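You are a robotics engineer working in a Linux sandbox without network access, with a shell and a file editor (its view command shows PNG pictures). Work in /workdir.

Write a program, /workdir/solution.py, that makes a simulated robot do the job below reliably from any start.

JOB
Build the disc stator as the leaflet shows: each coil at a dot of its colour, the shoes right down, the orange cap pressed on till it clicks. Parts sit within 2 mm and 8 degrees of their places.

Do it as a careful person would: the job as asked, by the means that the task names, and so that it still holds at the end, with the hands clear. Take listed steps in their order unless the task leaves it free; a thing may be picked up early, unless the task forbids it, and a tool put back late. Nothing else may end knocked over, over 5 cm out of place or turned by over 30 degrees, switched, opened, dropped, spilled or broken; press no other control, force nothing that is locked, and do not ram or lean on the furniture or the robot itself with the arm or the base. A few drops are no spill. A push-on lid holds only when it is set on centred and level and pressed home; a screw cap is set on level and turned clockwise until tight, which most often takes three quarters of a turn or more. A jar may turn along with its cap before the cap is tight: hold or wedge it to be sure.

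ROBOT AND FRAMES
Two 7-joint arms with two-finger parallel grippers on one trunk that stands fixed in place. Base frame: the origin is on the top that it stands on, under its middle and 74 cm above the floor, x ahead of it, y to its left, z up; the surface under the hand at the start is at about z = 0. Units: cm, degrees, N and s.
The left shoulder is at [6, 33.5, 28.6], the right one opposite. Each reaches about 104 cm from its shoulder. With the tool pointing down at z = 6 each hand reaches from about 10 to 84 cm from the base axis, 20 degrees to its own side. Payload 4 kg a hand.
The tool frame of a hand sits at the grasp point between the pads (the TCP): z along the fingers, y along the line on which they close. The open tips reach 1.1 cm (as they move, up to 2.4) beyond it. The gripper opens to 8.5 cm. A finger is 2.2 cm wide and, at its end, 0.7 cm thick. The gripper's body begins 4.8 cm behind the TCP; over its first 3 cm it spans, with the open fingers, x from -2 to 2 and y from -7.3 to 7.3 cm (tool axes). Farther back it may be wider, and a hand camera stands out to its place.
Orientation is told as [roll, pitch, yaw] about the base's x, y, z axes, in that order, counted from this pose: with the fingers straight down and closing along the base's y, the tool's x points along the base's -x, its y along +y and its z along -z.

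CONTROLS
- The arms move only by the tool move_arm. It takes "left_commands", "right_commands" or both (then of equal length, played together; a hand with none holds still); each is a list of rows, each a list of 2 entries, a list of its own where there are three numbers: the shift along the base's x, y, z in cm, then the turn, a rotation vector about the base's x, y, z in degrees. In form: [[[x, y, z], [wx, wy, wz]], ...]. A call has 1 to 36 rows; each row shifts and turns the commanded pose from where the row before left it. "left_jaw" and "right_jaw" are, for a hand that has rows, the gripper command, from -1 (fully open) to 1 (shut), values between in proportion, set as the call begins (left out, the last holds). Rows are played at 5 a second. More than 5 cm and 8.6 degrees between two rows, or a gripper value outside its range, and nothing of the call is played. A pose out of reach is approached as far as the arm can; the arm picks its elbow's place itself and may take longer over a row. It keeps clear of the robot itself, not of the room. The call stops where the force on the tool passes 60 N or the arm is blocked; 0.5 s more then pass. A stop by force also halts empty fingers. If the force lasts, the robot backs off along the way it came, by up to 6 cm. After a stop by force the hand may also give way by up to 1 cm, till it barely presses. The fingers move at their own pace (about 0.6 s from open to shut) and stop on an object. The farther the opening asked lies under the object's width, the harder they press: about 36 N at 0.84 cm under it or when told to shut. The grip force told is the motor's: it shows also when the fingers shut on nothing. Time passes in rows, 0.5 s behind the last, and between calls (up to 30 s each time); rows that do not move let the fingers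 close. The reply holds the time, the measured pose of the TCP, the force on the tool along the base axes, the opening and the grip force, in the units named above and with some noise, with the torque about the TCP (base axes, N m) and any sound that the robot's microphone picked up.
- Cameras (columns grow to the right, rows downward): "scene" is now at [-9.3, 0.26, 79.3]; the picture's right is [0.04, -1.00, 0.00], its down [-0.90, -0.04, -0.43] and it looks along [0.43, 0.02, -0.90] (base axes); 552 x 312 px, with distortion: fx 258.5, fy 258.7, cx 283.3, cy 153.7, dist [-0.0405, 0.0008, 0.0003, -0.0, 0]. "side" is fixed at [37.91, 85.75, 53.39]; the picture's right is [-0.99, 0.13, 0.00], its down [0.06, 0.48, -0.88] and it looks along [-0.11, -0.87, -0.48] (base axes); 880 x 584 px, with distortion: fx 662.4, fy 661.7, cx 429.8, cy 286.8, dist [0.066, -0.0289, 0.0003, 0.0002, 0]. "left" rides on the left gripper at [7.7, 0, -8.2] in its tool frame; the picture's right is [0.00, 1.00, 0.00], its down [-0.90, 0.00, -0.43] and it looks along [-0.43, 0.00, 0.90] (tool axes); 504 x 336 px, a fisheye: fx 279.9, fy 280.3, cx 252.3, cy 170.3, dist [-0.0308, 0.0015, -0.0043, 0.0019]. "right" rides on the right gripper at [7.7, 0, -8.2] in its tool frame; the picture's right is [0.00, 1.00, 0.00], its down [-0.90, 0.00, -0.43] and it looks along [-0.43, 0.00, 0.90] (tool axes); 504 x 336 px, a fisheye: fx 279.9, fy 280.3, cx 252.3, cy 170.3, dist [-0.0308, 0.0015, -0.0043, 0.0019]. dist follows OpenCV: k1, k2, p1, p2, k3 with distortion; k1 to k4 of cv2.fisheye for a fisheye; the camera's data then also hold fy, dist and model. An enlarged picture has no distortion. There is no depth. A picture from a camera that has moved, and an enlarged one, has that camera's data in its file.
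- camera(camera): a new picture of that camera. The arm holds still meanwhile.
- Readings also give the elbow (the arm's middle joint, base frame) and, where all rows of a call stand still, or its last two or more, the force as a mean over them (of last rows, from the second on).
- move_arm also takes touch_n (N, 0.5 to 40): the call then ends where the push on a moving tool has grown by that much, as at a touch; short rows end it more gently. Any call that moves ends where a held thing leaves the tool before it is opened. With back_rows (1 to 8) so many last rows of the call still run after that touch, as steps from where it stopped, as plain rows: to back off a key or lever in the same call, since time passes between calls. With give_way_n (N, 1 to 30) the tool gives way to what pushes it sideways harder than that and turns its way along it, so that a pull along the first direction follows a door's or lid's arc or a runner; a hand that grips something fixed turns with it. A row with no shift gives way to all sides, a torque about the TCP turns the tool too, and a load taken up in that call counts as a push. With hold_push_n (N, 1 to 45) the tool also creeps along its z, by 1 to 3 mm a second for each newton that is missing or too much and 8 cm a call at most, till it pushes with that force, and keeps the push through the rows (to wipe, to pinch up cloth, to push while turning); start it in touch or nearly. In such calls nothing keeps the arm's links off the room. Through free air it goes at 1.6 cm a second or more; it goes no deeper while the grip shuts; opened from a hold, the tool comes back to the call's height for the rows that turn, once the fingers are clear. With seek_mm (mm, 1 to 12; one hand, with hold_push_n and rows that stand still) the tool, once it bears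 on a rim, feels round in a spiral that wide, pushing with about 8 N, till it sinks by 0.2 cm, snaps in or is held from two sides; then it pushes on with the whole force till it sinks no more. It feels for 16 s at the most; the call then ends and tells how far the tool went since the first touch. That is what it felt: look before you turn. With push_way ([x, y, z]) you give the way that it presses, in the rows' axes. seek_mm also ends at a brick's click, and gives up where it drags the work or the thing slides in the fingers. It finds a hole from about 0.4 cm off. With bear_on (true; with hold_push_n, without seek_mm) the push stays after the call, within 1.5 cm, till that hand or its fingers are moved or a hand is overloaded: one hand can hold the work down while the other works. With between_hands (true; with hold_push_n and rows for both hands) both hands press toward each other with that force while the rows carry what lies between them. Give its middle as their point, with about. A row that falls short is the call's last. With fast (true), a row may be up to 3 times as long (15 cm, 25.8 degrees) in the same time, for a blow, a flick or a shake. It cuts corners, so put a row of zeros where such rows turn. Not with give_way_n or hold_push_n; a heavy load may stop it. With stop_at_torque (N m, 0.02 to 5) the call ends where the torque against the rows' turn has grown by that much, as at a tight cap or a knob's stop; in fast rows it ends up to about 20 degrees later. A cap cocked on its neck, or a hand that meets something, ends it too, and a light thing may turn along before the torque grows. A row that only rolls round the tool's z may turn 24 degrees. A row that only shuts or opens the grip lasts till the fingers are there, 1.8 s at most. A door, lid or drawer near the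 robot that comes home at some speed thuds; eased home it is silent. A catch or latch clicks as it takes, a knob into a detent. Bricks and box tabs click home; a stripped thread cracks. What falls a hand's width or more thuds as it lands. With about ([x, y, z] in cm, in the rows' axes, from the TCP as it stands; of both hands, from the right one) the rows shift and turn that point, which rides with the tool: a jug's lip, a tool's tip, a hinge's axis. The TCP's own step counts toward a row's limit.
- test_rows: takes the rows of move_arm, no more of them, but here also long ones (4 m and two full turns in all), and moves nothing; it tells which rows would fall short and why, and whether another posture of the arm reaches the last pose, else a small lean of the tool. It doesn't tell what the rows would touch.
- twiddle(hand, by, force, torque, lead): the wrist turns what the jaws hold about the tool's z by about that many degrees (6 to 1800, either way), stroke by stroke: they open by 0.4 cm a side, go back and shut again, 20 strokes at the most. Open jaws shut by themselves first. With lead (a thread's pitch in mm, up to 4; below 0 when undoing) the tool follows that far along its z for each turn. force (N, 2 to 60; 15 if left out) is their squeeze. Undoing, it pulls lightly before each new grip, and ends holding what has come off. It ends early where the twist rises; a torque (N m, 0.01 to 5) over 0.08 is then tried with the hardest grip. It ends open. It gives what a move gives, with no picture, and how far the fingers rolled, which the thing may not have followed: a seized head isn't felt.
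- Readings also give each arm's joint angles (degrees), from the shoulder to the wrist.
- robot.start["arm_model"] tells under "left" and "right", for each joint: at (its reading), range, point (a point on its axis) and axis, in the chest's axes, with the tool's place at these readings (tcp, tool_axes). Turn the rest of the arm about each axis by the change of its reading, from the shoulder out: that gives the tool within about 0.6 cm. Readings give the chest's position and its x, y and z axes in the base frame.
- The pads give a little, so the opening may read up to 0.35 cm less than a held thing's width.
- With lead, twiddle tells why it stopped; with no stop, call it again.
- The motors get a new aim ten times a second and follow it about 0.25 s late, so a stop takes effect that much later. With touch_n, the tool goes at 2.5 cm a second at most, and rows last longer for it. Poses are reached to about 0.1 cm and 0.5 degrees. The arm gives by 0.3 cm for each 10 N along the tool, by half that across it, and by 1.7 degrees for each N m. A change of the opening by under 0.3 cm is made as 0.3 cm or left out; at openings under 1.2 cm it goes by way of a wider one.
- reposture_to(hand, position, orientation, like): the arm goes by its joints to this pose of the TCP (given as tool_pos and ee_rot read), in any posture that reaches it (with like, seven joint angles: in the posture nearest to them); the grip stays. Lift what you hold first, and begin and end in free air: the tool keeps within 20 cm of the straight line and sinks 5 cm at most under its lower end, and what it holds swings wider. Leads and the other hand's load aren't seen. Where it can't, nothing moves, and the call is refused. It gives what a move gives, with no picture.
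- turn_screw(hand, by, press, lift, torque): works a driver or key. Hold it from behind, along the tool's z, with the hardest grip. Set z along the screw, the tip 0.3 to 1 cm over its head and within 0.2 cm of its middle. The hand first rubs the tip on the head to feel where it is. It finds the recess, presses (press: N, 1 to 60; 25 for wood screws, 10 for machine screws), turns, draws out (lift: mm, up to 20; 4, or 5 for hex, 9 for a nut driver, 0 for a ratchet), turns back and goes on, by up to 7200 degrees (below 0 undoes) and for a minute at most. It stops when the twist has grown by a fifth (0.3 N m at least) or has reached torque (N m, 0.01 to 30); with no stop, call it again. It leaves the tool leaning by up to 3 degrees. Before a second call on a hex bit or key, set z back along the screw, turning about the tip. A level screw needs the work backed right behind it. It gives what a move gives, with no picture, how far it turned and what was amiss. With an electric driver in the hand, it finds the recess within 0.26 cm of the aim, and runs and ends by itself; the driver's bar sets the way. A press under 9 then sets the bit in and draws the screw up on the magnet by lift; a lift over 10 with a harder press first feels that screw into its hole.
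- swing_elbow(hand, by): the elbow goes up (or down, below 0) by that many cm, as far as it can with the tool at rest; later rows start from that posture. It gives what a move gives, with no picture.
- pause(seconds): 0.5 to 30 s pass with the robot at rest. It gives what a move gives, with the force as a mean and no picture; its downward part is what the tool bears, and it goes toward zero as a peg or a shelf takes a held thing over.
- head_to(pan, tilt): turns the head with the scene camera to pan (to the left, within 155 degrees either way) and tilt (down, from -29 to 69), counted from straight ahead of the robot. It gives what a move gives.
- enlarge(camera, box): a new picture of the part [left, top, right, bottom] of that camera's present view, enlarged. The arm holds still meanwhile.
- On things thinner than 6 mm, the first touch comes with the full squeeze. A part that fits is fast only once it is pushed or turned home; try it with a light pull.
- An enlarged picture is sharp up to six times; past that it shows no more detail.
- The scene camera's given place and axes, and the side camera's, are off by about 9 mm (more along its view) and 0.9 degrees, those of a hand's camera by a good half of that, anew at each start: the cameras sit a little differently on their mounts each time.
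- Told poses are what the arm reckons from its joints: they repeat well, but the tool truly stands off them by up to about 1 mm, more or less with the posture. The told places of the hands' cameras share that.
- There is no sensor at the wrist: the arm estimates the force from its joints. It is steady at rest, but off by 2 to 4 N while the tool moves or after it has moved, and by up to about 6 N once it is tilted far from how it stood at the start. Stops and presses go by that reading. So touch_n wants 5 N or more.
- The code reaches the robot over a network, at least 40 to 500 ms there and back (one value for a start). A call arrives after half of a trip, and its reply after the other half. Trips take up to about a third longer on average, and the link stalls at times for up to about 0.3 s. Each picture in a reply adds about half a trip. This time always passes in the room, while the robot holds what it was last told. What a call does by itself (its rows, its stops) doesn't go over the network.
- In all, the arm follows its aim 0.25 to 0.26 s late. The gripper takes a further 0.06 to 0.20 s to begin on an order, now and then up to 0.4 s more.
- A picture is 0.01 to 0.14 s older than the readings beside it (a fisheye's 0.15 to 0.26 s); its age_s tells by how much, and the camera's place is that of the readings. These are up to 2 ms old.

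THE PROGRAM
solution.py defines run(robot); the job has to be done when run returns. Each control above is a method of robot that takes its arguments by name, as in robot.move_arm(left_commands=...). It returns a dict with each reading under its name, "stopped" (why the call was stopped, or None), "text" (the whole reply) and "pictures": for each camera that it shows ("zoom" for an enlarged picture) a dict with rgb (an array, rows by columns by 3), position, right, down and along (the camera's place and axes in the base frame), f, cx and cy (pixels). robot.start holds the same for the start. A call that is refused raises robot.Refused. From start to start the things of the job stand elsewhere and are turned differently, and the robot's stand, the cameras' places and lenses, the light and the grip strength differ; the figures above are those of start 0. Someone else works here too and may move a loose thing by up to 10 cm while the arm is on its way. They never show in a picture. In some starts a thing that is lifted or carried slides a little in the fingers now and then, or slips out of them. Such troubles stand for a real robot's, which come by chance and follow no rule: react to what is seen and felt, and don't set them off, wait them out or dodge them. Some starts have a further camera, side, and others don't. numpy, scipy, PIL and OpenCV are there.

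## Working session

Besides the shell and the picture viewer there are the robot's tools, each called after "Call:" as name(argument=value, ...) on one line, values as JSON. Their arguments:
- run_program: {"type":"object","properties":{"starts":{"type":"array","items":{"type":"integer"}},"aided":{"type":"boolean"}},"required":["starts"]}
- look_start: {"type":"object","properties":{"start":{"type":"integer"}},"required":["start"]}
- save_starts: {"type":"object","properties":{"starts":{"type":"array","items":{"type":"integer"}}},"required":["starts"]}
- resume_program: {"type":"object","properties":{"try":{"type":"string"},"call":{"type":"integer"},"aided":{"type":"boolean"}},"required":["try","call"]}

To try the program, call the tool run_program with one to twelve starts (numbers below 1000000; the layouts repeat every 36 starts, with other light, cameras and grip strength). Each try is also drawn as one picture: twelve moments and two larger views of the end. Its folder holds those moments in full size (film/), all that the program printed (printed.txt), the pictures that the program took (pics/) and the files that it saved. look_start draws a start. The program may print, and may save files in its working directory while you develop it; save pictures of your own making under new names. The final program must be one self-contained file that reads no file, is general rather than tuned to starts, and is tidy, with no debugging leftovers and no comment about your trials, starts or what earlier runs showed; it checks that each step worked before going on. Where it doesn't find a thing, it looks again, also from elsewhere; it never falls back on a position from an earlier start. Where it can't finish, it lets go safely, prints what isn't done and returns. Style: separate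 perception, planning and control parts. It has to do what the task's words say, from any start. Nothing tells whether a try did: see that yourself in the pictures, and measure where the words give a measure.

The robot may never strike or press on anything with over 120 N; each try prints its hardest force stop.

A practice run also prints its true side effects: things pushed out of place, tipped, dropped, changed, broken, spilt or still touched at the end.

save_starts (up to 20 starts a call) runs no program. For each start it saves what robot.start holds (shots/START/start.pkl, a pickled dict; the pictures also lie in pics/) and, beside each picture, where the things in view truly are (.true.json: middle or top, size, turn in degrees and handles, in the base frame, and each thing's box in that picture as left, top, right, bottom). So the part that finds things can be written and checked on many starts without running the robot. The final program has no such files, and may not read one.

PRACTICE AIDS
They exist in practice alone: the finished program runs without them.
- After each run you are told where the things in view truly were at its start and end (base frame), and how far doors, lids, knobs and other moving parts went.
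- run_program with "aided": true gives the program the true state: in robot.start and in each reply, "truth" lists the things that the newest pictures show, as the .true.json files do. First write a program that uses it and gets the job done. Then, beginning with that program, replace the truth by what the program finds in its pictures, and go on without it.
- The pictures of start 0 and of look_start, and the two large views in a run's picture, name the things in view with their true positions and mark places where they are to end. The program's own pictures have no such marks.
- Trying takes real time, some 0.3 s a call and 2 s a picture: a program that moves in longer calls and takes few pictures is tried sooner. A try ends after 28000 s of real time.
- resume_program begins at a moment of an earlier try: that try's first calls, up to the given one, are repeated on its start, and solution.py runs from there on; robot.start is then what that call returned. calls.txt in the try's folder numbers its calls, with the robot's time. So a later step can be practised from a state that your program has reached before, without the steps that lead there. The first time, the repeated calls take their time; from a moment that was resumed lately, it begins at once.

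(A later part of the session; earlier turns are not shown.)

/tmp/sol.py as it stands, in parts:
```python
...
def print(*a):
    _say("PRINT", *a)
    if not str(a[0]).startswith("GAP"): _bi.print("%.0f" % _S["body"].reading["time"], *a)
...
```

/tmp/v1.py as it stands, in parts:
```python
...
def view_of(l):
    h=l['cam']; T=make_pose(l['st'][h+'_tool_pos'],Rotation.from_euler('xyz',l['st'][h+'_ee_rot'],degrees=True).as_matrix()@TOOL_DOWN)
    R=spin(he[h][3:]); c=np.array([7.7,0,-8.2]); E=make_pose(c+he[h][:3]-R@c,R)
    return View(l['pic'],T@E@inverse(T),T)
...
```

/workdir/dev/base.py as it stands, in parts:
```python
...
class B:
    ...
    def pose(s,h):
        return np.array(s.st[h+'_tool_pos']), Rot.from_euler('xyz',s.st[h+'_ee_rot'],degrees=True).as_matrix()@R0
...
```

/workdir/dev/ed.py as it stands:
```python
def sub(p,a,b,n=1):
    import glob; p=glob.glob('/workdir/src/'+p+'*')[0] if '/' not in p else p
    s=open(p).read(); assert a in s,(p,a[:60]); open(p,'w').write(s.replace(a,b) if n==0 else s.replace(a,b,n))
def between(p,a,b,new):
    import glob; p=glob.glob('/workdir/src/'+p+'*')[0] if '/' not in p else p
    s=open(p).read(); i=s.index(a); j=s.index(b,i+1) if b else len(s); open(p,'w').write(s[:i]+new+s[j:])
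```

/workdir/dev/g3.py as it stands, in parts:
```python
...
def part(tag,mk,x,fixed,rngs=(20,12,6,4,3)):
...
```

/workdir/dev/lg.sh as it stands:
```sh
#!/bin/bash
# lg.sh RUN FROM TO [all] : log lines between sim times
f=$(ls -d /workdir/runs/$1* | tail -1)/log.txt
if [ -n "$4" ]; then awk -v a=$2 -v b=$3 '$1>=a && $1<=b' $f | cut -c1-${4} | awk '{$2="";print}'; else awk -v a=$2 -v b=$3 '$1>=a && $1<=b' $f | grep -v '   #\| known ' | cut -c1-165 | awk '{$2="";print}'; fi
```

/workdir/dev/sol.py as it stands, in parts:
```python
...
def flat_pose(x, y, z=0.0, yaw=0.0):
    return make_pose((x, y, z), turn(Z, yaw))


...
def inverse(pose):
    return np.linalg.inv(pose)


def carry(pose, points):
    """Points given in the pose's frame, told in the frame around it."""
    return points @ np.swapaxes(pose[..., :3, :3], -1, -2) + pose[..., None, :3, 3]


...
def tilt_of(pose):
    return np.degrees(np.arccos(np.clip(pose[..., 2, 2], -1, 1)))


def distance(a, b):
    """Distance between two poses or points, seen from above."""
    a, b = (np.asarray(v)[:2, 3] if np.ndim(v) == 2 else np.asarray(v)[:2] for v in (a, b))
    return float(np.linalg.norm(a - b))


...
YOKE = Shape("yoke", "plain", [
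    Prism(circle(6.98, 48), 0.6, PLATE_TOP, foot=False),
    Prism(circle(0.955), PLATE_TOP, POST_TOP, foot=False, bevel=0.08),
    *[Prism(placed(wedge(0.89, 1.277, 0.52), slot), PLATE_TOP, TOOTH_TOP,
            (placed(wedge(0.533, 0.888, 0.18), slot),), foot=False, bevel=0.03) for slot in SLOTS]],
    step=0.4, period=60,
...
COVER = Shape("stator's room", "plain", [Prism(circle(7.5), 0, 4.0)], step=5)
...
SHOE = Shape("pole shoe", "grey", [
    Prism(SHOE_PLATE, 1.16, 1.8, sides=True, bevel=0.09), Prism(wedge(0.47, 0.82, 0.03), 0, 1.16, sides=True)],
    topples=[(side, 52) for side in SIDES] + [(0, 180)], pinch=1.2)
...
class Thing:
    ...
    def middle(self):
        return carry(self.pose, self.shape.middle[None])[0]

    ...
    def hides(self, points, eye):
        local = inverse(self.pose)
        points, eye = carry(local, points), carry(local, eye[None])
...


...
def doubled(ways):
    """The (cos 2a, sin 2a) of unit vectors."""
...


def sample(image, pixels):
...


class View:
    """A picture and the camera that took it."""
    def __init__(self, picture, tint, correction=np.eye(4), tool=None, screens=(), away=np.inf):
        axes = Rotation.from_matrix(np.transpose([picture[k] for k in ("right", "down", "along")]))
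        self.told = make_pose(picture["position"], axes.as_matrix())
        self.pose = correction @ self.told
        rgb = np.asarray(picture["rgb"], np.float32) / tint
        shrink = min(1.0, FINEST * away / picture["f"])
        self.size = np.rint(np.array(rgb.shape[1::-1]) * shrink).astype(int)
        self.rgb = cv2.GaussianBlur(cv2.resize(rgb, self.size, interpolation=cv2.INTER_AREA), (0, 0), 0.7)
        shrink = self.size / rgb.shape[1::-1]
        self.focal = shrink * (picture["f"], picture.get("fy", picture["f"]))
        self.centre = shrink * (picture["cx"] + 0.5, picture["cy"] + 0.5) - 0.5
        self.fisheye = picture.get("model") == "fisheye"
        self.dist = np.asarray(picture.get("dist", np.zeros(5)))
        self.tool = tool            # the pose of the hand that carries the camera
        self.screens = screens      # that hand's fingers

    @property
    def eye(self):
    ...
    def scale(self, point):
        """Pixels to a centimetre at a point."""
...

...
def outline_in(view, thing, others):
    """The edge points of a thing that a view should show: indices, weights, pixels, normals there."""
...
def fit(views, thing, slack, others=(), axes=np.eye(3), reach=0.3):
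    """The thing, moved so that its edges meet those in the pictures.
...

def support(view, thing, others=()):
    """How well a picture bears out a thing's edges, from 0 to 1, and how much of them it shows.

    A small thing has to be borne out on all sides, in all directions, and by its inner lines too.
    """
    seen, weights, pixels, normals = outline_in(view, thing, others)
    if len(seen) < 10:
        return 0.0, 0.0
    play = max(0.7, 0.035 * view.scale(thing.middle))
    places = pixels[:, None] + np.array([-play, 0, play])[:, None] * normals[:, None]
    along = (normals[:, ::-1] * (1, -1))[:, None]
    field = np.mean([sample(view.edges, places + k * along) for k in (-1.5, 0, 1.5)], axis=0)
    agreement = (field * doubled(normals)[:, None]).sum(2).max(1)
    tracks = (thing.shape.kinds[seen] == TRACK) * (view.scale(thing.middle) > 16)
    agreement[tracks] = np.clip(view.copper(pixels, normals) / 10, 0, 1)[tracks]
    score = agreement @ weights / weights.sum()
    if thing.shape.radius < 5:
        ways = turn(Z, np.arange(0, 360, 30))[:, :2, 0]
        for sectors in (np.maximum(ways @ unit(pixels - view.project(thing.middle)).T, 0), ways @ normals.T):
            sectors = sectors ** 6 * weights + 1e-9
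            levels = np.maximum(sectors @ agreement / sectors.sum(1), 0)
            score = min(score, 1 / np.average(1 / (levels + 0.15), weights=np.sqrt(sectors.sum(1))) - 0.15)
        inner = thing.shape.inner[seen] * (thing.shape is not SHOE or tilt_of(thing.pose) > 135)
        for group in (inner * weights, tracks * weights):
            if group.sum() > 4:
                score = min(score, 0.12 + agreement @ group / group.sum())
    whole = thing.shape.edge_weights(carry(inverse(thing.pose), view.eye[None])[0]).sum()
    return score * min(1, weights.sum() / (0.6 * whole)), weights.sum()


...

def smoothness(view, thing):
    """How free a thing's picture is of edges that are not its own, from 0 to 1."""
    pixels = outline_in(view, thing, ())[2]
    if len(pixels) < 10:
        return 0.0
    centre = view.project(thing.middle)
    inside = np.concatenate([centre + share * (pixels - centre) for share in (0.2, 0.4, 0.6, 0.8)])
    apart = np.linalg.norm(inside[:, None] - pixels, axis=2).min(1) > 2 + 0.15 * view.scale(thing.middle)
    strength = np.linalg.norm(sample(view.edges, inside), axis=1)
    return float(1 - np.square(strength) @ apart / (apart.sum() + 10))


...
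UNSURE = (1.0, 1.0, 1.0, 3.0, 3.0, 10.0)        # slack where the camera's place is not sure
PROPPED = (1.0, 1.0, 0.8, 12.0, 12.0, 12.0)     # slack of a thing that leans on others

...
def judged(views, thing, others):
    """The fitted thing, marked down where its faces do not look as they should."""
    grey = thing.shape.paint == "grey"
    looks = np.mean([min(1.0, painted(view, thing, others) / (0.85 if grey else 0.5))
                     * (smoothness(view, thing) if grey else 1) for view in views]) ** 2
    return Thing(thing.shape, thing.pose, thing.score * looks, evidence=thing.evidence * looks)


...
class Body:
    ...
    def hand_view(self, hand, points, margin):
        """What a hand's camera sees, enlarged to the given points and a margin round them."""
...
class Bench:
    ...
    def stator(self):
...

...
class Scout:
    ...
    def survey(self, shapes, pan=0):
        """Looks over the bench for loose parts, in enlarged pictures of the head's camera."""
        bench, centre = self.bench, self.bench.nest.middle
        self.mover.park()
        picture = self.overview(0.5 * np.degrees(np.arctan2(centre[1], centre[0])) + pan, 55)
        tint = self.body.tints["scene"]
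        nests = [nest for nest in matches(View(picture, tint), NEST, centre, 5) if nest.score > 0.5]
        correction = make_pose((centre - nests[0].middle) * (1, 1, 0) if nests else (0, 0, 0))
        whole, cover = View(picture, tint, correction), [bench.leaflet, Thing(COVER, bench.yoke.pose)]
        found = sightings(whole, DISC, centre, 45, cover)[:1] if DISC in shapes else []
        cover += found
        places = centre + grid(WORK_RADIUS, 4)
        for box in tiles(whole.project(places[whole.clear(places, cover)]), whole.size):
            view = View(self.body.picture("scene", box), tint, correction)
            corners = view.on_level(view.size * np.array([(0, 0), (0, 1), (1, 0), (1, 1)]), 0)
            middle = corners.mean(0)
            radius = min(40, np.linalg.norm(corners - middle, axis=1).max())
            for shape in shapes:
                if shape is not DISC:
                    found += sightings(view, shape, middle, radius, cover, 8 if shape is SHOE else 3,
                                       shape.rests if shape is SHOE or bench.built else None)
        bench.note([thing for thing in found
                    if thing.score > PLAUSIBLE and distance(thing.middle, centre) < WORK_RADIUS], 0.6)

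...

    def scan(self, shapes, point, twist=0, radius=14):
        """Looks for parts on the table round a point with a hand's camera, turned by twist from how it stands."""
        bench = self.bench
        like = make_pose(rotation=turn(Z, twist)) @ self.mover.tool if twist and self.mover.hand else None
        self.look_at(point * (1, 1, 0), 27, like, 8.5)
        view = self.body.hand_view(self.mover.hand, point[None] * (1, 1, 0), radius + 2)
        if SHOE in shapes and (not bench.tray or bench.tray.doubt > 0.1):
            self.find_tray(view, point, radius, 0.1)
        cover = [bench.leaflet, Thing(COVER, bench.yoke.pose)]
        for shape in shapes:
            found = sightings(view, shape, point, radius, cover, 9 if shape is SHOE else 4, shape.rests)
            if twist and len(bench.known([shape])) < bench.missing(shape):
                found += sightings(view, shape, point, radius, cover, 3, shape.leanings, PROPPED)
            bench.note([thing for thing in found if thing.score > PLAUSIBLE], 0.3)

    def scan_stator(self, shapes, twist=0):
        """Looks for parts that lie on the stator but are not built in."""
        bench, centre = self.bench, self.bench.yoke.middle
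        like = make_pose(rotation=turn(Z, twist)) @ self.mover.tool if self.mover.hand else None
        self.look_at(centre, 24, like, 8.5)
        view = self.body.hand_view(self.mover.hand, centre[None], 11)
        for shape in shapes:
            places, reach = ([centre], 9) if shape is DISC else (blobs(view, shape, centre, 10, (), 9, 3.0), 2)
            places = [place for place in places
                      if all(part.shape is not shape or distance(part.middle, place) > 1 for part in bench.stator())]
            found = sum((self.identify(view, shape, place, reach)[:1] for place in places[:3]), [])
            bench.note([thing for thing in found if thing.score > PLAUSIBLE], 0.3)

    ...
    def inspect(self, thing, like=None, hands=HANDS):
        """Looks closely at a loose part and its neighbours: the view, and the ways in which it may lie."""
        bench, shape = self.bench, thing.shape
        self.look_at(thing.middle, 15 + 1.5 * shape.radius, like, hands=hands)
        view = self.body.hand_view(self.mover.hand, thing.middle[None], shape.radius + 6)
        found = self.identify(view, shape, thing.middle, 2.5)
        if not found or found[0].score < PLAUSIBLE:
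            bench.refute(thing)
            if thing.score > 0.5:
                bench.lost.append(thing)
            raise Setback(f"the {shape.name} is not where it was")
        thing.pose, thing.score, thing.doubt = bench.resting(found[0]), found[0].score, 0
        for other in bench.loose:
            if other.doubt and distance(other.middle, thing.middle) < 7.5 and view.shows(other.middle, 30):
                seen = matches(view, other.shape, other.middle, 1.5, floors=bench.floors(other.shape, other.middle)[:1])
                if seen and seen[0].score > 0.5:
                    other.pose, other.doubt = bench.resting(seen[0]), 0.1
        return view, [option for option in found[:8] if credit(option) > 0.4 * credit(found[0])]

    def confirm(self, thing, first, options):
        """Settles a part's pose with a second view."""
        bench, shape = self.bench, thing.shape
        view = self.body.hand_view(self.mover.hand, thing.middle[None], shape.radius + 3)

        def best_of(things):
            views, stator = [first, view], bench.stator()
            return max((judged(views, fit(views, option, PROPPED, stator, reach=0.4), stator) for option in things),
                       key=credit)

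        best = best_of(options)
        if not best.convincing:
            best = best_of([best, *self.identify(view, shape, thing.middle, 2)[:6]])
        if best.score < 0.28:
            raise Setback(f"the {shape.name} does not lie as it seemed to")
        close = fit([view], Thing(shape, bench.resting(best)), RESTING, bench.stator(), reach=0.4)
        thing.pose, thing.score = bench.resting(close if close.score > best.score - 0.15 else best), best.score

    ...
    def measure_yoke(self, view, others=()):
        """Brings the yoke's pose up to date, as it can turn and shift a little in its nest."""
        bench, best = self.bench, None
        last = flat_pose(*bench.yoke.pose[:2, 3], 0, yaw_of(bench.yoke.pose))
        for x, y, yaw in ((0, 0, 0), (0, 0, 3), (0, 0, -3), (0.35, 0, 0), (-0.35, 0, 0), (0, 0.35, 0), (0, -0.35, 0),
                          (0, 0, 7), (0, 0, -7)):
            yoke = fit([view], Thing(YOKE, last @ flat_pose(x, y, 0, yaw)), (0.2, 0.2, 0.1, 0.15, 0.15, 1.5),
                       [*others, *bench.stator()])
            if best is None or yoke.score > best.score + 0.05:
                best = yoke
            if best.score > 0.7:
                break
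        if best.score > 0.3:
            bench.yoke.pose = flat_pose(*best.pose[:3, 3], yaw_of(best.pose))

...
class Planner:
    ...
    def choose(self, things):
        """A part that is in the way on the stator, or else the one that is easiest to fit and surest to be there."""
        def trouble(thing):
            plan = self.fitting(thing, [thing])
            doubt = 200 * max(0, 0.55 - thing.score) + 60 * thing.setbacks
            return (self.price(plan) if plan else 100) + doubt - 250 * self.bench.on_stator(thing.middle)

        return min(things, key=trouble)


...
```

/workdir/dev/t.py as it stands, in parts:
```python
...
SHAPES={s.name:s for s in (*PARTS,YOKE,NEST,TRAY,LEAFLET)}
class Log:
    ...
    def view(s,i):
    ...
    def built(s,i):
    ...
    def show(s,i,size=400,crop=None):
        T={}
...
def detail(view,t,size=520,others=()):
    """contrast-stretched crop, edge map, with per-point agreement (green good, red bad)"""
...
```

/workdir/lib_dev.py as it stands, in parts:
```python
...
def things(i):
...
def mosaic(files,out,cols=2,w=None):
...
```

View /tmp/m.png

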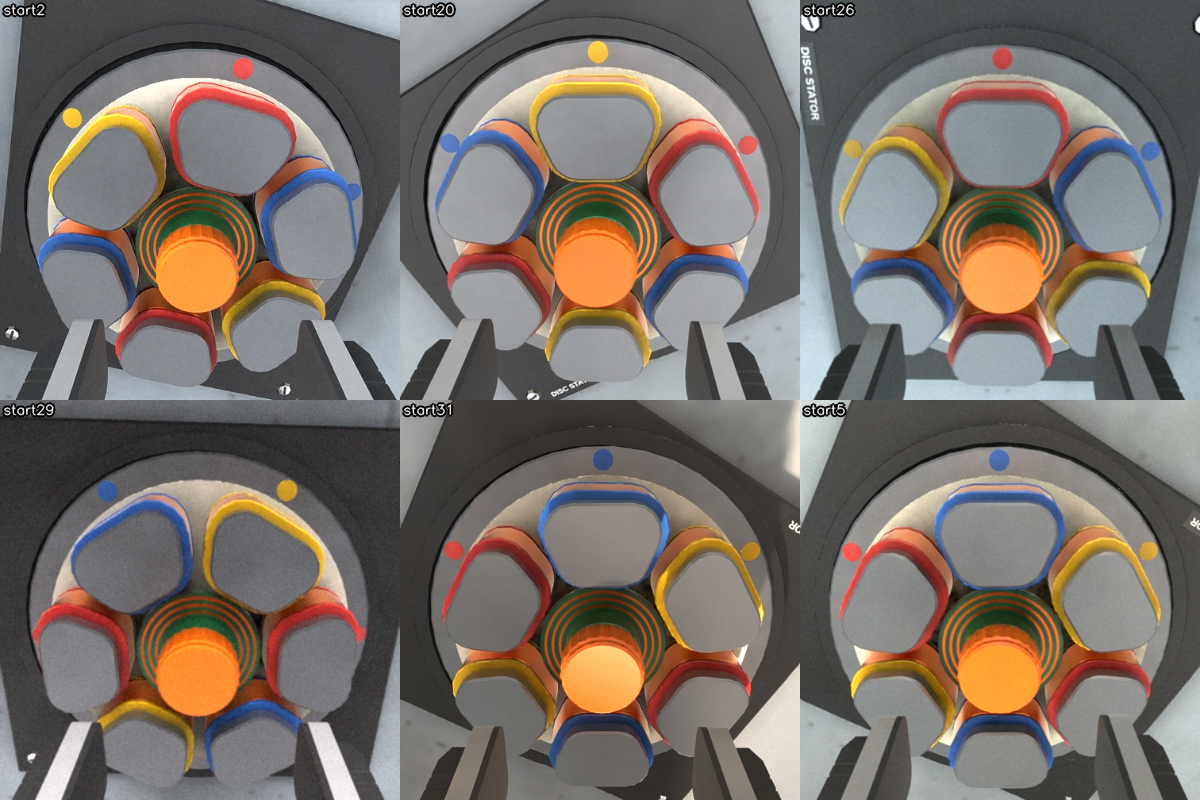

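```bash
cd /workdir && dev/lg.sh 015_start26 400 830 | grep -v "fit measure\|refit\|GAP" | cut -c1-175
```

```text
402.6  inspected 218 pole shoe [25.41, -4.4, 0.4] yaw 89.8 tilt 0.0 s 0.84 [(0.84, 0), (0.44, 48), (0.41, 54), (0.4, 46)]
402.6  plan ('right', 'seat', [48.6, -6.0, 2.8], 'lean 0', 'w 2.64 cost 9')
406.8  confirmed pole shoe [25.43, -4.42, 0.4] yaw 89.9 tilt 0.0 s 0.73
428.3  HANDLE pole shoe [30.94, -10.53, 0.4] yaw 90.0 tilt 0.0 s 0.81 after call 214
428.3  plan ('right', 'seat', [54.9, -2.3, 2.8], 'lean 0', 'w 2.64 cost 11')
432.7  inspected 242 pole shoe [30.97, -10.4, 0.4] yaw 90.1 tilt 0.0 s 0.88 [(0.88, 0), (0.5, 48), (0.47, 49), (0.43, 51)]
432.7  plan ('right', 'seat', [54.9, -2.3, 2.8], 'lean 0', 'w 2.64 cost 11')
436.9  confirmed pole shoe [30.91, -10.39, 0.4] yaw 90.0 tilt 0.0 s 0.76
456.0  HANDLE pole shoe [19.67, -24.39, 0.0] yaw 70.6 tilt 0.0 s 0.69 after call 229
456.0  plan ('left', 'seat', [50.8, -9.6, 2.9], 'lean 0', 'w 2.64 cost 3')
472.0  inspected 266 pole shoe [19.76, -24.47, 0.0] yaw 71.5 tilt 0.0 s 0.89 [(0.89, 0), (0.46, 51), (0.45, 51), (0.44, 44)]
472.0  plan ('left', 'seat', [50.8, -9.6, 2.9], 'lean 0', 'w 2.64 cost 3')
475.6  confirmed pole shoe [19.74, -24.53, 0.0] yaw 71.5 tilt 0.0 s 0.82
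513.4  HANDLE pole shoe [16.98, 3.66, 0.38] yaw 157.9 tilt 52.4 s 0.72 after call 247
513.4  plan ('right', 'SHIFT', [20.0, 6.2, 0.0], 'lean 7', 'w 3.80 cost 55')
530.9  inspected 290 pole shoe [15.71, 4.19, 0.0] yaw 157.5 tilt 0.0 s 0.76 [(0.76, 0), (0.41, 48), (0.35, 46), (0.34, 51)]
530.9  plan ('right', 'seat', [57.0, -6.0, 2.8], 'lean 0', 'w 2.64 cost 12')
536.3  confirmed pole shoe [15.58, 4.17, 0.0] yaw 157.4 tilt 0.0 s 0.53
561.9  HANDLE pole shoe [59.18, 1.56, 0.61] yaw 119.8 tilt 52.8 s 0.51 after call 264
561.9  plan ('right', 'SHIFT', [47.0, 9.2, 0.0], 'lean 7', 'w 3.23 cost 42')
568.5  PRINT Trying again: the pole shoe is not where it was.
577.7  scan_stator ['pole shoe [54.79, -9.34, 4.47] yaw -59.8 tilt 177.7 s 0.57']
599.6  scan [59.0, 1.0, 1.0] ['pole shoe [54.79, -9.34, 4.47] yaw -59.8 tilt 177.7 s 0.57'] tray [25.45, -7.94, 0.0] yaw 90.6 tilt 0.0 s 0.72
599.6  HANDLE pole shoe [54.79, -9.34, 4.47] yaw -59.8 tilt 177.7 s 0.57 after call 270
599.6  plan None
605.7  inspected 362 pole shoe [56.1, -7.2, 5.03] yaw 149.3 tilt 50.8 s 0.47 [(0.47, 50), (0.51, 52), (0.44, 48), (0.38, 51)]
605.7  plan ('right', 'SHIFT', [47.0, 9.2, 0.0], 'lean 0', 'w 3.23 cost 41')
617.8  PRINT Trying again: the pole shoe does not lie as it seemed to.
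617.8  HANDLE pole shoe [56.1, -7.2, 5.03] yaw 149.3 tilt 50.8 s 0.47 after call 274
617.8  plan ('right', 'SHIFT', [47.0, 9.2, 0.0], 'lean 0', 'w 3.23 cost 41')
632.9  inspected 382 pole shoe [56.41, -7.18, 4.44] yaw 158.8 tilt 48.1 s 0.71 [(0.71, 48), (0.55, 42), (0.57, 49), (0.54, 52)]
632.9  plan ('right', 'SHIFT', [47.0, 9.2, 0.0], 'lean 21', 'w 2.64 cost 36')
644.3  confirmed pole shoe [57.65, -6.67, 4.24] yaw 6.9 tilt 31.7 s 0.80
644.3  plan ('right', 'SHIFT', [47.0, 9.2, 0.0], 'lean 0', 'w 3.51 cost 25')
653.0  PRINT Trying again: the pole shoe does not lie as it seemed to.
653.0  HANDLE pole shoe [57.65, -6.67, 4.24] yaw 6.9 tilt 31.7 s 0.80 after call 280
653.0  plan ('right', 'SHIFT', [47.0, 9.2, 0.0], 'lean 0', 'w 3.51 cost 25')
672.4  inspected 412 pole shoe [56.42, -7.14, 4.6] yaw 156.3 tilt 51.5 s 0.67 [(0.67, 51), (0.74, 50), (0.63, 53), (0.55, 49)]
672.4  plan ('right', 'SHIFT', [47.0, 9.2, 0.0], 'lean 7', 'w 3.20 cost 46')
681.1  PRINT Trying again: the pole shoe does not lie as it seemed to.
681.1  HANDLE pole shoe [56.42, -7.14, 4.6] yaw 156.3 tilt 51.5 s 0.67 after call 284
681.1  plan ('right', 'SHIFT', [47.0, 9.2, 0.0], 'lean 7', 'w 3.20 cost 46')
700.9  inspected 432 pole shoe [57.84, -5.26, 4.75] yaw -23.8 tilt 47.3 s 0.67 [(0.67, 47), (0.67, 49), (0.59, 54), (0.52, 53)]
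700.9  plan ('right', 'SHIFT', [47.0, 9.2, 0.0], 'lean 0', 'w 3.25 cost 51')
710.3  confirmed pole shoe [56.36, -4.89, 3.82] yaw -164.9 tilt 46.3 s 0.41
710.3  plan ('right', 'SHIFT', [47.0, 9.2, 0.0], 'lean 14', 'w 3.49 cost 36')
719.5  PRINT Trying again: the pole shoe does not lie as it seemed to.
719.5  HANDLE pole shoe [56.36, -4.89, 3.82] yaw -164.9 tilt 46.3 s 0.41 after call 290
736.4  scan [25.0, -8.0, 1.0] ['pole shoe [23.98, -15.37, 0.38] yaw -70.4 tilt 49.5 s 0.42'] tray [25.45, -7.94, 0.0] yaw 90.6 tilt 0.0 s 0.72
736.4  HANDLE pole shoe [23.98, -15.37, 0.38] yaw -70.4 tilt 49.5 s 0.42 after call 292
736.4  plan ('left', 'SHIFT', [32.0, -20.8, 0.0], 'lean 0', 'w 3.78 cost 30')
754.0  inspected 481 pole shoe [23.94, -15.27, 0.36] yaw -72.6 tilt 50.1 s 0.77 [(0.77, 50), (0.42, 52), (0.39, 56), (0.39, 0)]
754.0  plan ('left', 'SHIFT', [32.0, -20.8, 0.0], 'lean 0', 'w 3.80 cost 31')
757.5  confirmed pole shoe [23.98, -15.12, 0.37] yaw -71.1 tilt 50.2 s 0.76
774.8  HANDLE pole shoe [31.97, -20.84, 0.0] yaw -160.0 tilt 0.0 s 1.00 after call 305
774.8  plan ('left', 'seat', [55.0, -9.7, 2.8], 'lean 0', 'w 2.64 cost 2')
778.7  inspected 495 pole shoe [31.98, -20.79, 0.0] yaw -160.4 tilt 0.0 s 0.88 [(0.88, 0), (0.51, 52), (0.46, 44), (0.46, 49)]
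778.7  plan ('left', 'seat', [55.0, -9.7, 2.8], 'lean 0', 'w 2.64 cost 2')
781.6  confirmed pole shoe [32.05, -20.97, 0.18] yaw -160.2 tilt 10.3 s 0.81
781.6  plan ('left', 'SHIFT', [32.0, -20.8, 0.0], 'lean 0', 'w 2.64 cost 6')
784.7  confirmed pole shoe [31.95, -20.68, 0.0] yaw -159.1 tilt 0.0 s 0.82
784.7  plan ('left', 'seat', [55.0, -9.7, 2.8], 'lean 0', 'w 2.64 cost 2')
787.1  confirmed pole shoe [31.94, -20.69, 0.0] yaw -158.8 tilt 0.0 s 0.83
809.0  HANDLE connectio [70.76, -16.98, 0.0] yaw 0.0 tilt 0.0 s 0.79 after call 324
809.0  plan ('right', 'seat', [52.9, -6.1, 2.9], 'lean 0', 'w 2.82 cost 0')
823.4  inspected 563 connectio [71.05, -16.95, 0.0] yaw -0.0 tilt 0.0 s 0.97 [(0.97, 1)]
823.4  plan ('right', 'seat', [52.9, -6.1, 2.9], 'lean 0', 'w 2.82 cost 0')
825.9  confirmed connectio [71.06, -17.01, 0.0] yaw -0.0 tilt 0.0 s 0.87
```

```bash
cd /workdir && cat > /tmp/q3.py <<'E'
import sys; sys.path.insert(0,'/workdir/dev')
from t import *
L=Log('015_start26')
ids=[i for i,e in L.views.items() if 560<e['time']<722]
print([(i,L.views[i]['by'][-2]) for i in ids])
mosaic([L.show(i,size=330) for i in ids[:12]],'/tmp/m.png',4,330)
E
python3 /tmp/q3.py
```

```text
[(331, 'measure_seated'), (345, 'inspect'), (348, 'scan_stator'), (354, 'scan'), (362, 'inspect'), (365, 'confirm'), (382, 'inspect'), (384, 'confirm'), (394, 'confirm'), (412, 'inspect'), (414, 'confirm'), (432, 'inspect'), (434, 'confirm'), (452, 'confirm')]
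```

View /tmp/m.png

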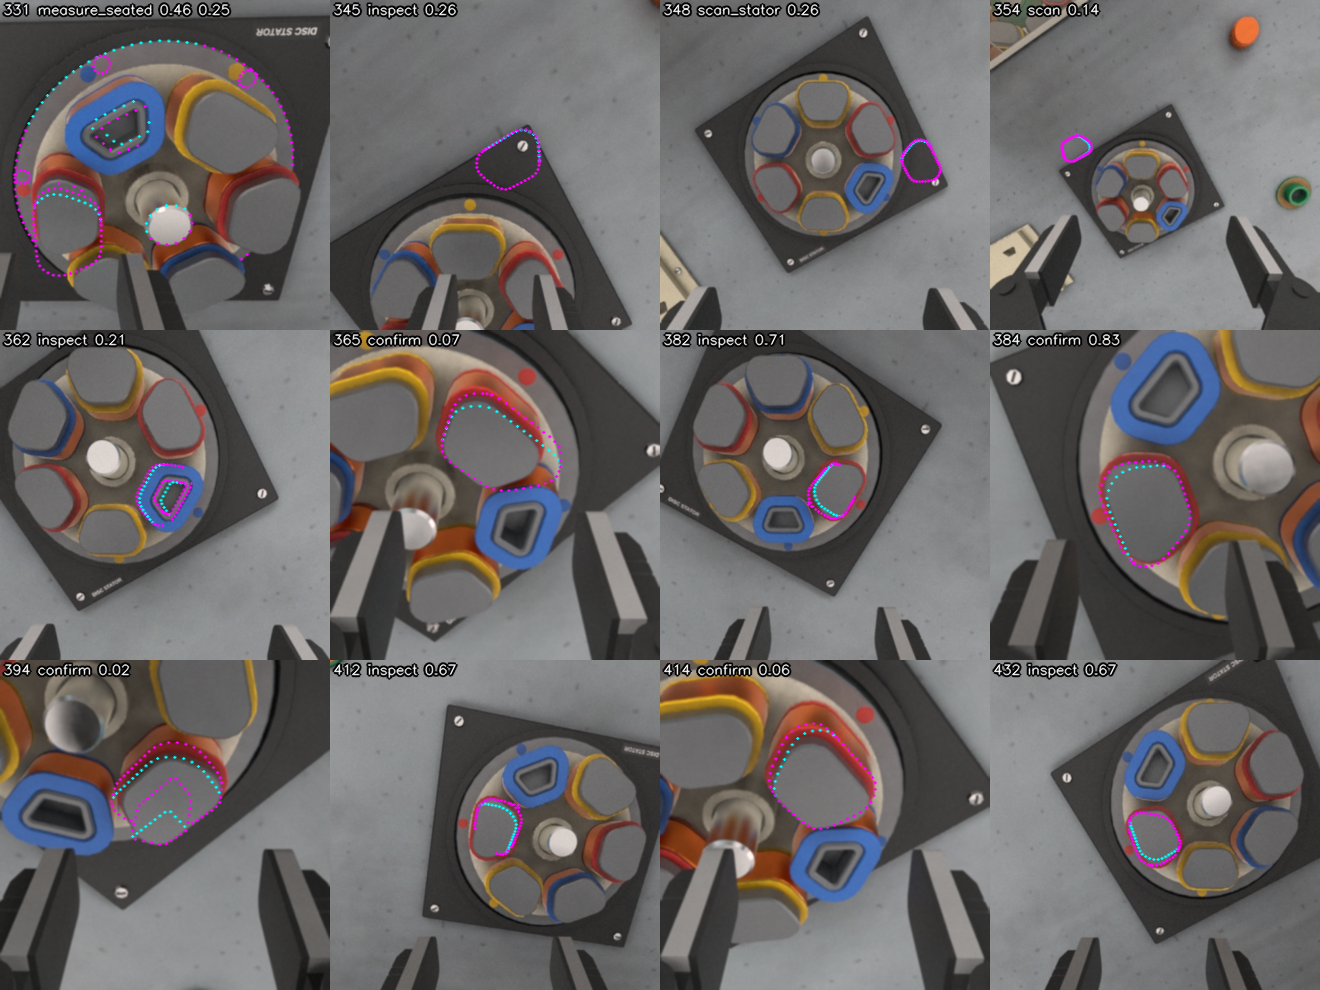

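```bash
cd /workdir && cat > /tmp/e6.py <<'E'
import sys; sys.path.insert(0,'/workdir/dev')
from ed import *
sub('s2','''def support(view, thing, others=()):''','''def agreements(view, pixels, normals, play):
    """How plainly a picture shows an edge across each normal, within some pixels of its place."""
    shifts = np.linspace(-play, play, 2 * int(np.ceil(play / 1.2)) + 1)
    places = pixels[:, None] + shifts[:, None] * normals[:, None]
    along = (normals[:, ::-1] * (1, -1))[:, None]
    field = np.mean([sample(view.edges, places + k * along) for k in (-1.5, 0, 1.5)], axis=0)
    return (field * doubled(normals)[:, None]).sum(2).max(1)


def support(view, thing, others=()):''')
sub('s2','''    play = max(0.7, 0.035 * view.scale(thing.middle))
    places = pixels[:, None] + np.array([-play, 0, play])[:, None] * normals[:, None]
    along = (normals[:, ::-1] * (1, -1))[:, None]
    field = np.mean([sample(view.edges, places + k * along) for k in (-1.5, 0, 1.5)], axis=0)
    agreement = (field * doubled(normals)[:, None]).sum(2).max(1)
''','''    agreement = agreements(view, pixels, normals, max(0.7, 0.035 * view.scale(thing.middle)))
''')
sub('s2','''def smoothness(view, thing):''','''class Backdrop:
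    """The edges of known things in a view, which a part that lies on these things would hide."""

    def __init__(self, view, things):
        self.eye, rows = view.eye, [np.zeros((0, 5))]
        for thing in things:
            seen, weights, pixels, normals = outline_in(view, thing, [other for other in things if other is not thing])
            if len(seen):
                rows.append(np.column_stack([carry(thing.pose, thing.shape.points[seen]), weights * thing.shape.step,
                                             agreements(view, pixels, normals, 0.1 * view.scale(thing.middle))]))
        self.points, self.lengths, self.plainness = np.split(np.vstack(rows), [3, 4], 1)

    def shows_through(self, thing):
        """How plainly the edges behind a thing show all the same, from 0 to 1."""
        hidden = thing.hides(self.points, self.eye)
        return float((self.lengths * self.plainness)[hidden].sum() / (self.lengths[hidden].sum() + 0.5))


def smoothness(view, thing):''')
E
python3 /tmp/e6.py && cat > /tmp/q4.py <<'E'
import sys; sys.path.insert(0,'/workdir/dev')
from t import *
for d in sorted(glob.glob('/workdir/runs/01[2-5]_*')):
    try: L=Log(d)
    except Exception as e: continue
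    for i,e in L.views.items():
        by=e['by'][-2]
        if by not in('inspect','scan_stator','confirm') or not e['truth']: continue
        y=Thing(YOKE,dict(e['things'])['yoke'])
        F=[f for f in L.fits if f['views'][-1]==i and f['name'] in SHAPES and f['name'] not in('yoke','tray') and distance(f['pose'],y.pose)<8.5 and f['score']>.33]
        if not F: continue
        v=L.view(i); built=L.built(i)
        y2=fit([v],y,(0.2,0.2,0.1,0.15,0.15,1.5),built); built=[Thing(b.shape,y2.pose@inverse(y.pose)@b.pose) for b in built]
        B=Backdrop(v,[y2]+built); out=[]
        for f in sorted(F,key=lambda f:-f['score'])[:3]:
            t=Thing(SHAPES[f['name']],f['pose'])
            T=[q for q in e['truth'] if q['name']==f['name'] and 'centre' in q and all(np.linalg.norm(b.middle-q['centre'])>.5 for b in built if b.shape is t.shape)]
            real=min([np.linalg.norm(t.middle-q['centre']) for q in T],default=9)
            out.append(f"{'REAL' if real<.8 else 'near' if real<2 else 'ph'} s{f['score']:.2f} t{tilt_of(t.pose):.0f} thru {B.shows_through(t):.2f}")
        print(d[-11:],i,by[:6],F[0]['name'][:6],' | '.join(out))
E
python3 /tmp/q4.py
```

```text
/013_start1 485 inspec lock c near s0.91 t4 thru 0.49
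/013_start1 487 confir lock c REAL s0.81 t8 thru 0.32 | REAL s0.81 t9 thru 0.33 | REAL s0.47 t172 thru 0.35
/013_start1 496 confir lock c REAL s0.83 t5 thru 0.29 | REAL s0.80 t8 thru 0.30
/013_start1 511 inspec lock c near s0.90 t2 thru 0.49
/013_start1 513 confir lock c REAL s0.81 t7 thru 0.31 | REAL s0.44 t172 thru 0.37 | REAL s0.37 t173 thru 0.35
/013_start1 522 confir lock c REAL s0.82 t7 thru 0.27 | near s0.33 t4 thru 0.34
/013_start1 531 scan_s lock c near s0.93 t0 thru 0.59
/013_start1 534 inspec lock c REAL s0.97 t1 thru 0.61
/013_start1 536 confir lock c REAL s0.86 t4 thru 0.21 | REAL s0.86 t4 thru 0.21 | REAL s0.82 t5 thru 0.24
/013_start1 545 confir lock c REAL s0.89 t2 thru 0.21 | REAL s0.88 t2 thru 0.22 | REAL s0.85 t3 thru 0.22
/014_start2 317 inspec pole s REAL s0.89 t1 thru 0.44
/014_start2 319 inspec pole s REAL s0.86 t1 thru 0.23
/014_start2 321 confir pole s REAL s0.87 t1 thru 0.25 | REAL s0.86 t2 thru 0.25 | REAL s0.63 t2 thru 0.22
/014_start2 339 scan_s pole s REAL s0.88 t1 thru 0.33
/014_start2 355 inspec pole s REAL s0.91 t1 thru 0.14
/014_start2 357 inspec pole s REAL s0.91 t0 thru 0.13
/014_start2 359 inspec pole s REAL s0.90 t1 thru 0.14
/014_start2 361 inspec pole s REAL s0.90 t1 thru 0.09
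/014_start2 363 inspec pole s REAL s0.91 t1 thru 0.14
/014_start2 465 inspec pole s REAL s0.89 t0 thru 0.10
/014_start2 467 confir pole s REAL s0.74 t2 thru 0.11 | REAL s0.72 t2 thru 0.20
/014_start2 509 inspec pole s REAL s0.89 t2 thru 0.02
/014_start2 511 inspec pole s REAL s0.90 t2 thru 0.16
/014_start2 513 inspec pole s REAL s0.89 t2 thru 0.05
/014_start2 515 inspec pole s REAL s0.89 t1 thru 0.13
/014_start2 517 confir pole s REAL s0.75 t2 thru 0.19 | REAL s0.74 t2 thru 0.22
/014_start2 562 inspec pole s REAL s0.90 t0 thru 0.12
/014_start2 564 inspec pole s REAL s0.89 t2 thru 0.06
/014_start2 566 inspec pole s REAL s0.89 t1 thru 0.32
/014_start2 568 confir pole s REAL s0.90 t2 thru 0.20 | REAL s0.90 t0 thru 0.18 | near s0.45 t179 thru 0.20
/014_start2 609 inspec pole s REAL s0.91 t1 thru 0.16
/014_start2 611 confir pole s REAL s0.55 t1 thru 0.19 | REAL s0.54 t1 thru 0.21 | REAL s0.54 t1 thru 0.21
/014_start2 630 inspec pole s REAL s0.87 t1 thru 0.11
/014_start2 632 confir pole s REAL s0.73 t2 thru 0.21 | REAL s0.70 t2 thru 0.24
015_start26 348 scan_s pole s ph s0.57 t178 thru 0.79
015_start26 362 inspec pole s ph s0.47 t51 thru 0.82
015_start26 365 confir pole s ph s0.83 t13 thru 0.77 | ph s0.57 t162 thru 0.90 | ph s0.43 t168 thru 0.82
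015_start26 382 inspec pole s ph s0.71 t48 thru 0.86
015_start26 384 confir pole s ph s0.83 t32 thru 0.89 | ph s0.82 t32 thru 0.89 | ph s0.65 t53 thru 0.87
015_start26 394 confir pole s ph s0.79 t14 thru 0.85 | ph s0.51 t2 thru 0.85 | ph s0.41 t9 thru 0.86
015_start26 412 inspec pole s ph s0.67 t51 thru 0.86
015_start26 414 confir pole s ph s0.84 t8 thru 0.82 | ph s0.53 t55 thru 0.82 | ph s0.41 t39 thru 0.76
015_start26 432 inspec pole s ph s0.67 t47 thru 0.87
015_start26 434 confir pole s ph s0.56 t51 thru 0.87 | ph s0.48 t46 thru 0.83 | ph s0.47 t46 thru 0.82
015_start26 452 confir pole s ph s0.84 t3 thru 0.72 | ph s0.48 t15 thru 0.85
/015_start5 366 scan_s pole s ph s0.43 t177 thru 0.85 | ph s0.38 t177 thru 0.83
/015_start5 409 scan_s pole s ph s0.43 t178 thru 0.82
```

```bash
cd /workdir && cat > /tmp/e7.py <<'E'
import sys; sys.path.insert(0,'/workdir/dev')
from ed import *
sub('s2','''        self.screens = screens      # that hand's fingers
''','''        self.screens = screens      # that hand's fingers
        self.backdrop = None        # the stator, where loose parts are looked for on it
''')
sub('s3','''    """The fitted thing, marked down where its faces do not look as they should."""
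''','''    """The fitted thing, marked down where its faces do not look as they should, or the stator shows through it."""
''')
sub('s3','''    return Thing(thing.shape, thing.pose, thing.score * looks, evidence=thing.evidence * looks)
''','''    if thing.shape.period == 360:
        through = max((view.backdrop.shows_through(thing) for view in views if view.backdrop), default=0)
        looks *= np.clip(1 - 1.3 * (through - 0.3) / max(thing.score, 0.1), 0, 1)
    return Thing(thing.shape, thing.pose, thing.score * looks, evidence=thing.evidence * looks)
''')
sub('s7','''    def scan(self, shapes, point, twist=0, radius=14):''','''    def view_of(self, point, margin):
        """The hand camera's view round a point, for finding loose parts in."""
        bench = self.bench
        view = self.body.hand_view(self.mover.hand, point[None], margin)
        if distance(point, bench.yoke.pose) < 11:
            yoke = fit([view], bench.yoke, NESTED, bench.stator())
            view.backdrop = Backdrop(view, [yoke, *(Thing(part.shape, yoke.pose @ part.pose) for part in bench.built)])
        return view

    def scan(self, shapes, point, twist=0, radius=14):''')
sub('s7','''        view = self.body.hand_view(self.mover.hand, centre[None], 11)
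''','''        view = self.view_of(centre, 11)
''')
sub('s7','''for place in places[:3]), [])''','''for place in places[:5]), [])''')
sub('s7','''        view = self.body.hand_view(self.mover.hand, thing.middle[None], shape.radius + 6)
''','''        view = self.view_of(thing.middle, shape.radius + 6)
''')
sub('s7','''        view = self.body.hand_view(self.mover.hand, thing.middle[None], shape.radius + 3)
''','''        view = self.view_of(thing.middle, shape.radius + 3)
''')
sub('s7','''            yoke = fit([view], Thing(YOKE, last @ flat_pose(x, y, 0, yaw)), (0.2, 0.2, 0.1, 0.15, 0.15, 1.5),
                       [*others, *bench.stator()])
''','''            yoke = fit([view], Thing(YOKE, last @ flat_pose(x, y, 0, yaw)), NESTED, [*others, *bench.stator()])
''')
sub('s3','''PROPPED = (''','''NESTED = (0.2, 0.2, 0.1, 0.15, 0.15, 1.5)       # slack of the yoke in its nest
PROPPED = (''')
sub('s7','''        whole, cover = View(picture, tint, correction), [bench.leaflet, Thing(COVER, bench.yoke.pose)]
''','''        whole, cover = View(picture, tint, correction), [bench.leaflet, bench.nest, Thing(COVER, bench.yoke.pose)]
''')
sub('s8','''        """A part that is in the way on the stator, or else the one that is easiest to fit and surest to be there."""
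''','''        """A part that has just failed once or is in the way on the stator, or else the easiest and surest."""
''')
sub('s8','''            doubt = 200 * max(0, 0.55 - thing.score) + 60 * thing.setbacks
''','''            doubt = 200 * max(0, 0.55 - thing.score) + (-200 if thing.setbacks == 1 else 90 * thing.setbacks)
''')
E
python3 /tmp/e7.py; dev/lg.sh 015_start5 405 480 200 | grep -v "fit measure" | cut -c1-210 | tail -42
```

```text
421.2  #189 move_arm l 16 {'touch_n': 7.0} [32.85, 19.85, 6.33] F [0.0, 2.0, 0.0] o 2.68 q3 -88 q7 15 || stopped in row 16 (left hand): TOUCH got
421.2  PRINT GAP pole shoe -0.04 entry 1.1
422.2  #190 move_arm l 1 {'left_jaw': 0.24} [32.86, 19.78, 6.35] F [-0.0, 1.0, -1.0] o 3.2 q3 -88 q7 15
423.4  #191 move_arm l 3 [32.83, 19.8, 10.83] F [0.0, 0.0, -2.0] o 3.2 q3 -94 q7 20
423.4  PRINT GAP seated 0.68 [-0.01 0.03 0.03] [-0.2 0.5 -0.8]
423.4  HANDLE pole shoe [30.6, 49.4, 0.4] yaw -0.0 tilt 0.0 s 0.82 after call 192
423.4  plan ('left', 'seat', [32.8, 24.0, 2.8], 'lean 0', 'w 2.64 cost 37')
427.6  #193 move_arm l 9 [30.05, 55.1, 9.93] F [0.0, 0.0, -1.0] o 3.2 q3 -101 q7 56
427.6  inspected 225 pole shoe [30.6, 49.47, 0.4] yaw 0.1 tilt 0.0 s 0.84 [(0.84, 0), (0.47, 56), (0.45, 50), (0.44, 51)]
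427.6  plan ('left', 'seat', [32.8, 24.0, 2.8], 'lean 0', 'w 2.64 cost 37')
431.9  #195 move_arm l 3 {'left_jaw': 0.05} [30.56, 49.56, 8.07] F [0.0, 2.0, -1.0] o 4.0 q3 -98 q7 42
431.9  confirmed pole shoe [30.4, 49.55, 0.55] yaw 0.4 tilt 8.8 s 0.63
436.5  #197 move_arm l 10 {'touch_n': 7.0} [30.72, 49.24, 4.1] F [0.0, 0.0, -0.0] o 4.0 q3 -88 q7 34
437.8  #198 move_arm l 1 {'left_jaw': 0.73} [30.78, 49.18, 4.09] F [3.0, 1.0, -1.0] o 2.72 q3 -88 q7 34
438.8  #199 move_arm l 2 [30.7, 49.14, 6.62] F [1.0, 0.0, -3.0] o 2.72 q3 -91 q7 36
442.1  #200 move_arm l 10 [32.79, 23.98, 8.97] F [1.0, -1.0, -2.0] o 2.72 q3 -89 q7 -35
442.1  refit 239 pole shoe [32.76, 23.9, 5.39] yaw 29.5 tilt 6.7 s 0.54 slid [-0.02, 0.07, 0.01] [0.3, 6.7, 0.5]
444.6  #202 move_arm l 2 [33.12, 23.72, 7.99] F [2.0, -1.0, -1.0] o 2.72 q3 -84 q7 -35
444.6  refit 242 pole shoe [32.84, 24.01, 4.43] yaw 29.7 tilt 0.6 s 0.51 slid [-0.02, 0.03, 0.0] [0.2, -0.6, 0.1]
448.5  #204 move_arm l 17 {'touch_n': 7.0} [33.04, 23.75, 7.53] F [0.0, 0.0, 1.0] o 2.72 q3 -84 q7 -35 || stopped in row 8 (left hand): TOUCH got
448.5  PRINT GAP pole shoe 1.15 entry 1.1
452.4  #205 move_arm l 3 {'hold_push_n': 10, 'seek_mm': 2, 'push_way': [0, 0, -1]} [32.86, 23.71, 6.97] F [1.0, 1.0, 2.0] o 2.72 q3 -82 q7 -36 || the left tool went since the first touch: [-0.
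452.4  PRINT GAP after seek 0.59
453.6  #206 move_arm l 3 [32.84, 23.71, 7.97] F [2.0, -0.0, -3.0] o 2.72 q3 -84 q7 -35
454.6  #207 move_arm l 2 [33.02, 23.77, 8.0] F [0.0, -0.0, -3.0] o 2.72 q3 -84 q7 -34
454.6  refit 245 pole shoe [32.7, 24.01, 4.39] yaw 29.8 tilt 0.5 s 0.63 slid [-0.0, 0.06, 0.04] [0.3, 0.2, -0.1]
458.2  #209 move_arm l 16 {'touch_n': 7.0} [33.15, 23.74, 7.55] F [1.0, -0.0, -1.0] o 2.72 q3 -83 q7 -34 || stopped in row 8 (left hand): TOUCH got
458.2  PRINT GAP pole shoe 1.11 entry 1.1
464.3  #210 move_arm l 3 {'hold_push_n': 10, 'seek_mm': 2, 'push_way': [0, 0, -1]} [32.94, 23.69, 6.88] F [2.0, 0.0, -0.0] o 2.72 q3 -81 q7 -33 || the left tool went since the first touch: [-0
464.3  PRINT GAP after seek 0.45
465.6  #211 move_arm l 3 [32.95, 23.67, 8.03] F [1.0, 1.0, -3.0] o 2.72 q3 -83 q7 -32
466.6  #212 move_arm l 2 [33.13, 23.81, 8.03] F [-0.0, 1.0, -2.0] o 2.72 q3 -83 q7 -33
466.6  refit 248 pole shoe [32.76, 24.02, 4.42] yaw 30.0 tilt 0.4 s 0.60 slid [-0.01, 0.02, 0.01] [0.2, 0.1, 0.0]
470.4  #214 move_arm l 16 {'touch_n': 7.0} [33.1, 23.72, 7.56] F [1.0, 0.0, 0.0] o 2.72 q3 -82 q7 -33 || stopped in row 9 (left hand): TOUCH got
470.4  PRINT GAP pole shoe 1.11 entry 1.1
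474.7  #215 move_arm l 3 {'hold_push_n': 10, 'seek_mm': 2, 'push_way': [0, 0, -1]} [32.93, 23.74, 6.79] F [2.0, 0.0, -0.0] o 2.72 q3 -81 q7 -33 || the left tool went since the first touch: [-0
474.7  PRINT GAP after seek 0.34
476.0  #216 move_arm l 3 [32.88, 23.77, 8.07] F [0.0, 1.0, -3.0] o 2.72 q3 -82 q7 -32
476.8  #217 move_arm l 1 [32.92, 23.78, 9.63] F [1.0, 0.0, -2.0] o 2.72 q3 -84 q7 -30
476.8  PRINT Trying again: the pole shoe does not go in.
479.9  #218 move_arm l 8 [44.44, 12.71, 6.1] F [1.0, -0.0, -1.0] o 2.72 q3 -76 q7 -16
479.9  refit 251 pole shoe [44.12, 13.04, 2.5] yaw 20.1 tilt 0.4 s 0.78 slid [-0.03, -0.02, -0.01] [0.1, 0.4, 0.0]
```

```bash
cd /workdir && cat > /tmp/q3.py <<'E'
import sys; sys.path.insert(0,'/workdir/dev')
from t import *
L=Log('015_start5')
ids=[i for i,e in L.views.items() if 425<e['time']<481]
print([(i,L.views[i]['by'][-2]) for i in ids])
for i in ids: print(i,[(q['centre'],q['yaw'],q['tilt']) for q in L.views[i]['truth'] if q['name']=='pole shoe' and (q['centre'][2]>3.9 or abs(q['centre'][1]-49.5)<1 and q['centre'][0]>28)], [Thing(SHOE,f['pose']).middle for f in L.fits if f['views'][-1]==i and f['by']=='refit'])
ims=[]
for i in (ids[1],242,245,251):
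    F=[f for f in L.fits if f['views'][-1]==i and f['name']=='pole shoe']; f=max(F,key=lambda f:f['score'])
    ims+=detail(L.view(i),Thing(SHOE,f['pose']),330)
mosaic(ims,'/tmp/m.png',4,330)
E
python3 /tmp/q3.py; grep "fit measure_yoke" runs/015_start5/log.txt | awk '$1>440 && $1<470' | cut -c1-150 | head -12
```

```text
[(225, 'inspect'), (229, 'confirm'), (239, 'measure_load'), (242, 'measure_load'), (245, 'measure_load'), (248, 'measure_load'), (251, 'measure_load')]
225 [([30.6, 49.5, 1.3], 0.0, 0)] []
229 [([30.6, 49.5, 1.3], 0.0, 0)] []
239 [([32.9, 24.1, 6.1], 30.0, 9)] [array([32.71, 23.99,  6.28])]
242 [([33.0, 24.1, 5.2], 30.0, 8)] [array([32.84, 24.  ,  5.33])]
245 [([32.9, 24.1, 5.2], 30.0, 7)] [array([32.7 , 24.01,  5.29])]
248 [([33.0, 24.1, 5.3], 30.0, 7)] [array([32.76, 24.03,  5.32])]
251 [] [array([44.12, 13.04,  3.4 ])]
 442.1  766 fit measure_yoke [239] yoke [29.15, 21.92, 0.03] yaw 29.9 tilt 0.1 s 0.83 moved [-0.02, 0.04, 0.03] [0.0, -0.1, 0.0]
 444.6  773 fit measure_yoke [242] yoke [29.13, 21.89, 0.02] yaw 29.9 tilt 0.1 s 0.76 moved [-0.02, -0.03, 0.02] [0.0, -0.1, 0.0]
 454.6  811 fit measure_yoke [245] yoke [29.13, 21.9, 0.04] yaw 29.9 tilt 0.1 s 0.77 moved [0.0, 0.01, 0.04] [0.0, -0.1, -0.0]
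 466.6  866 fit measure_yoke [248] yoke [29.13, 21.88, 0.04] yaw 29.8 tilt 0.1 s 0.77 moved [-0.01, -0.02, 0.04] [0.0, -0.1, -0.0]
```

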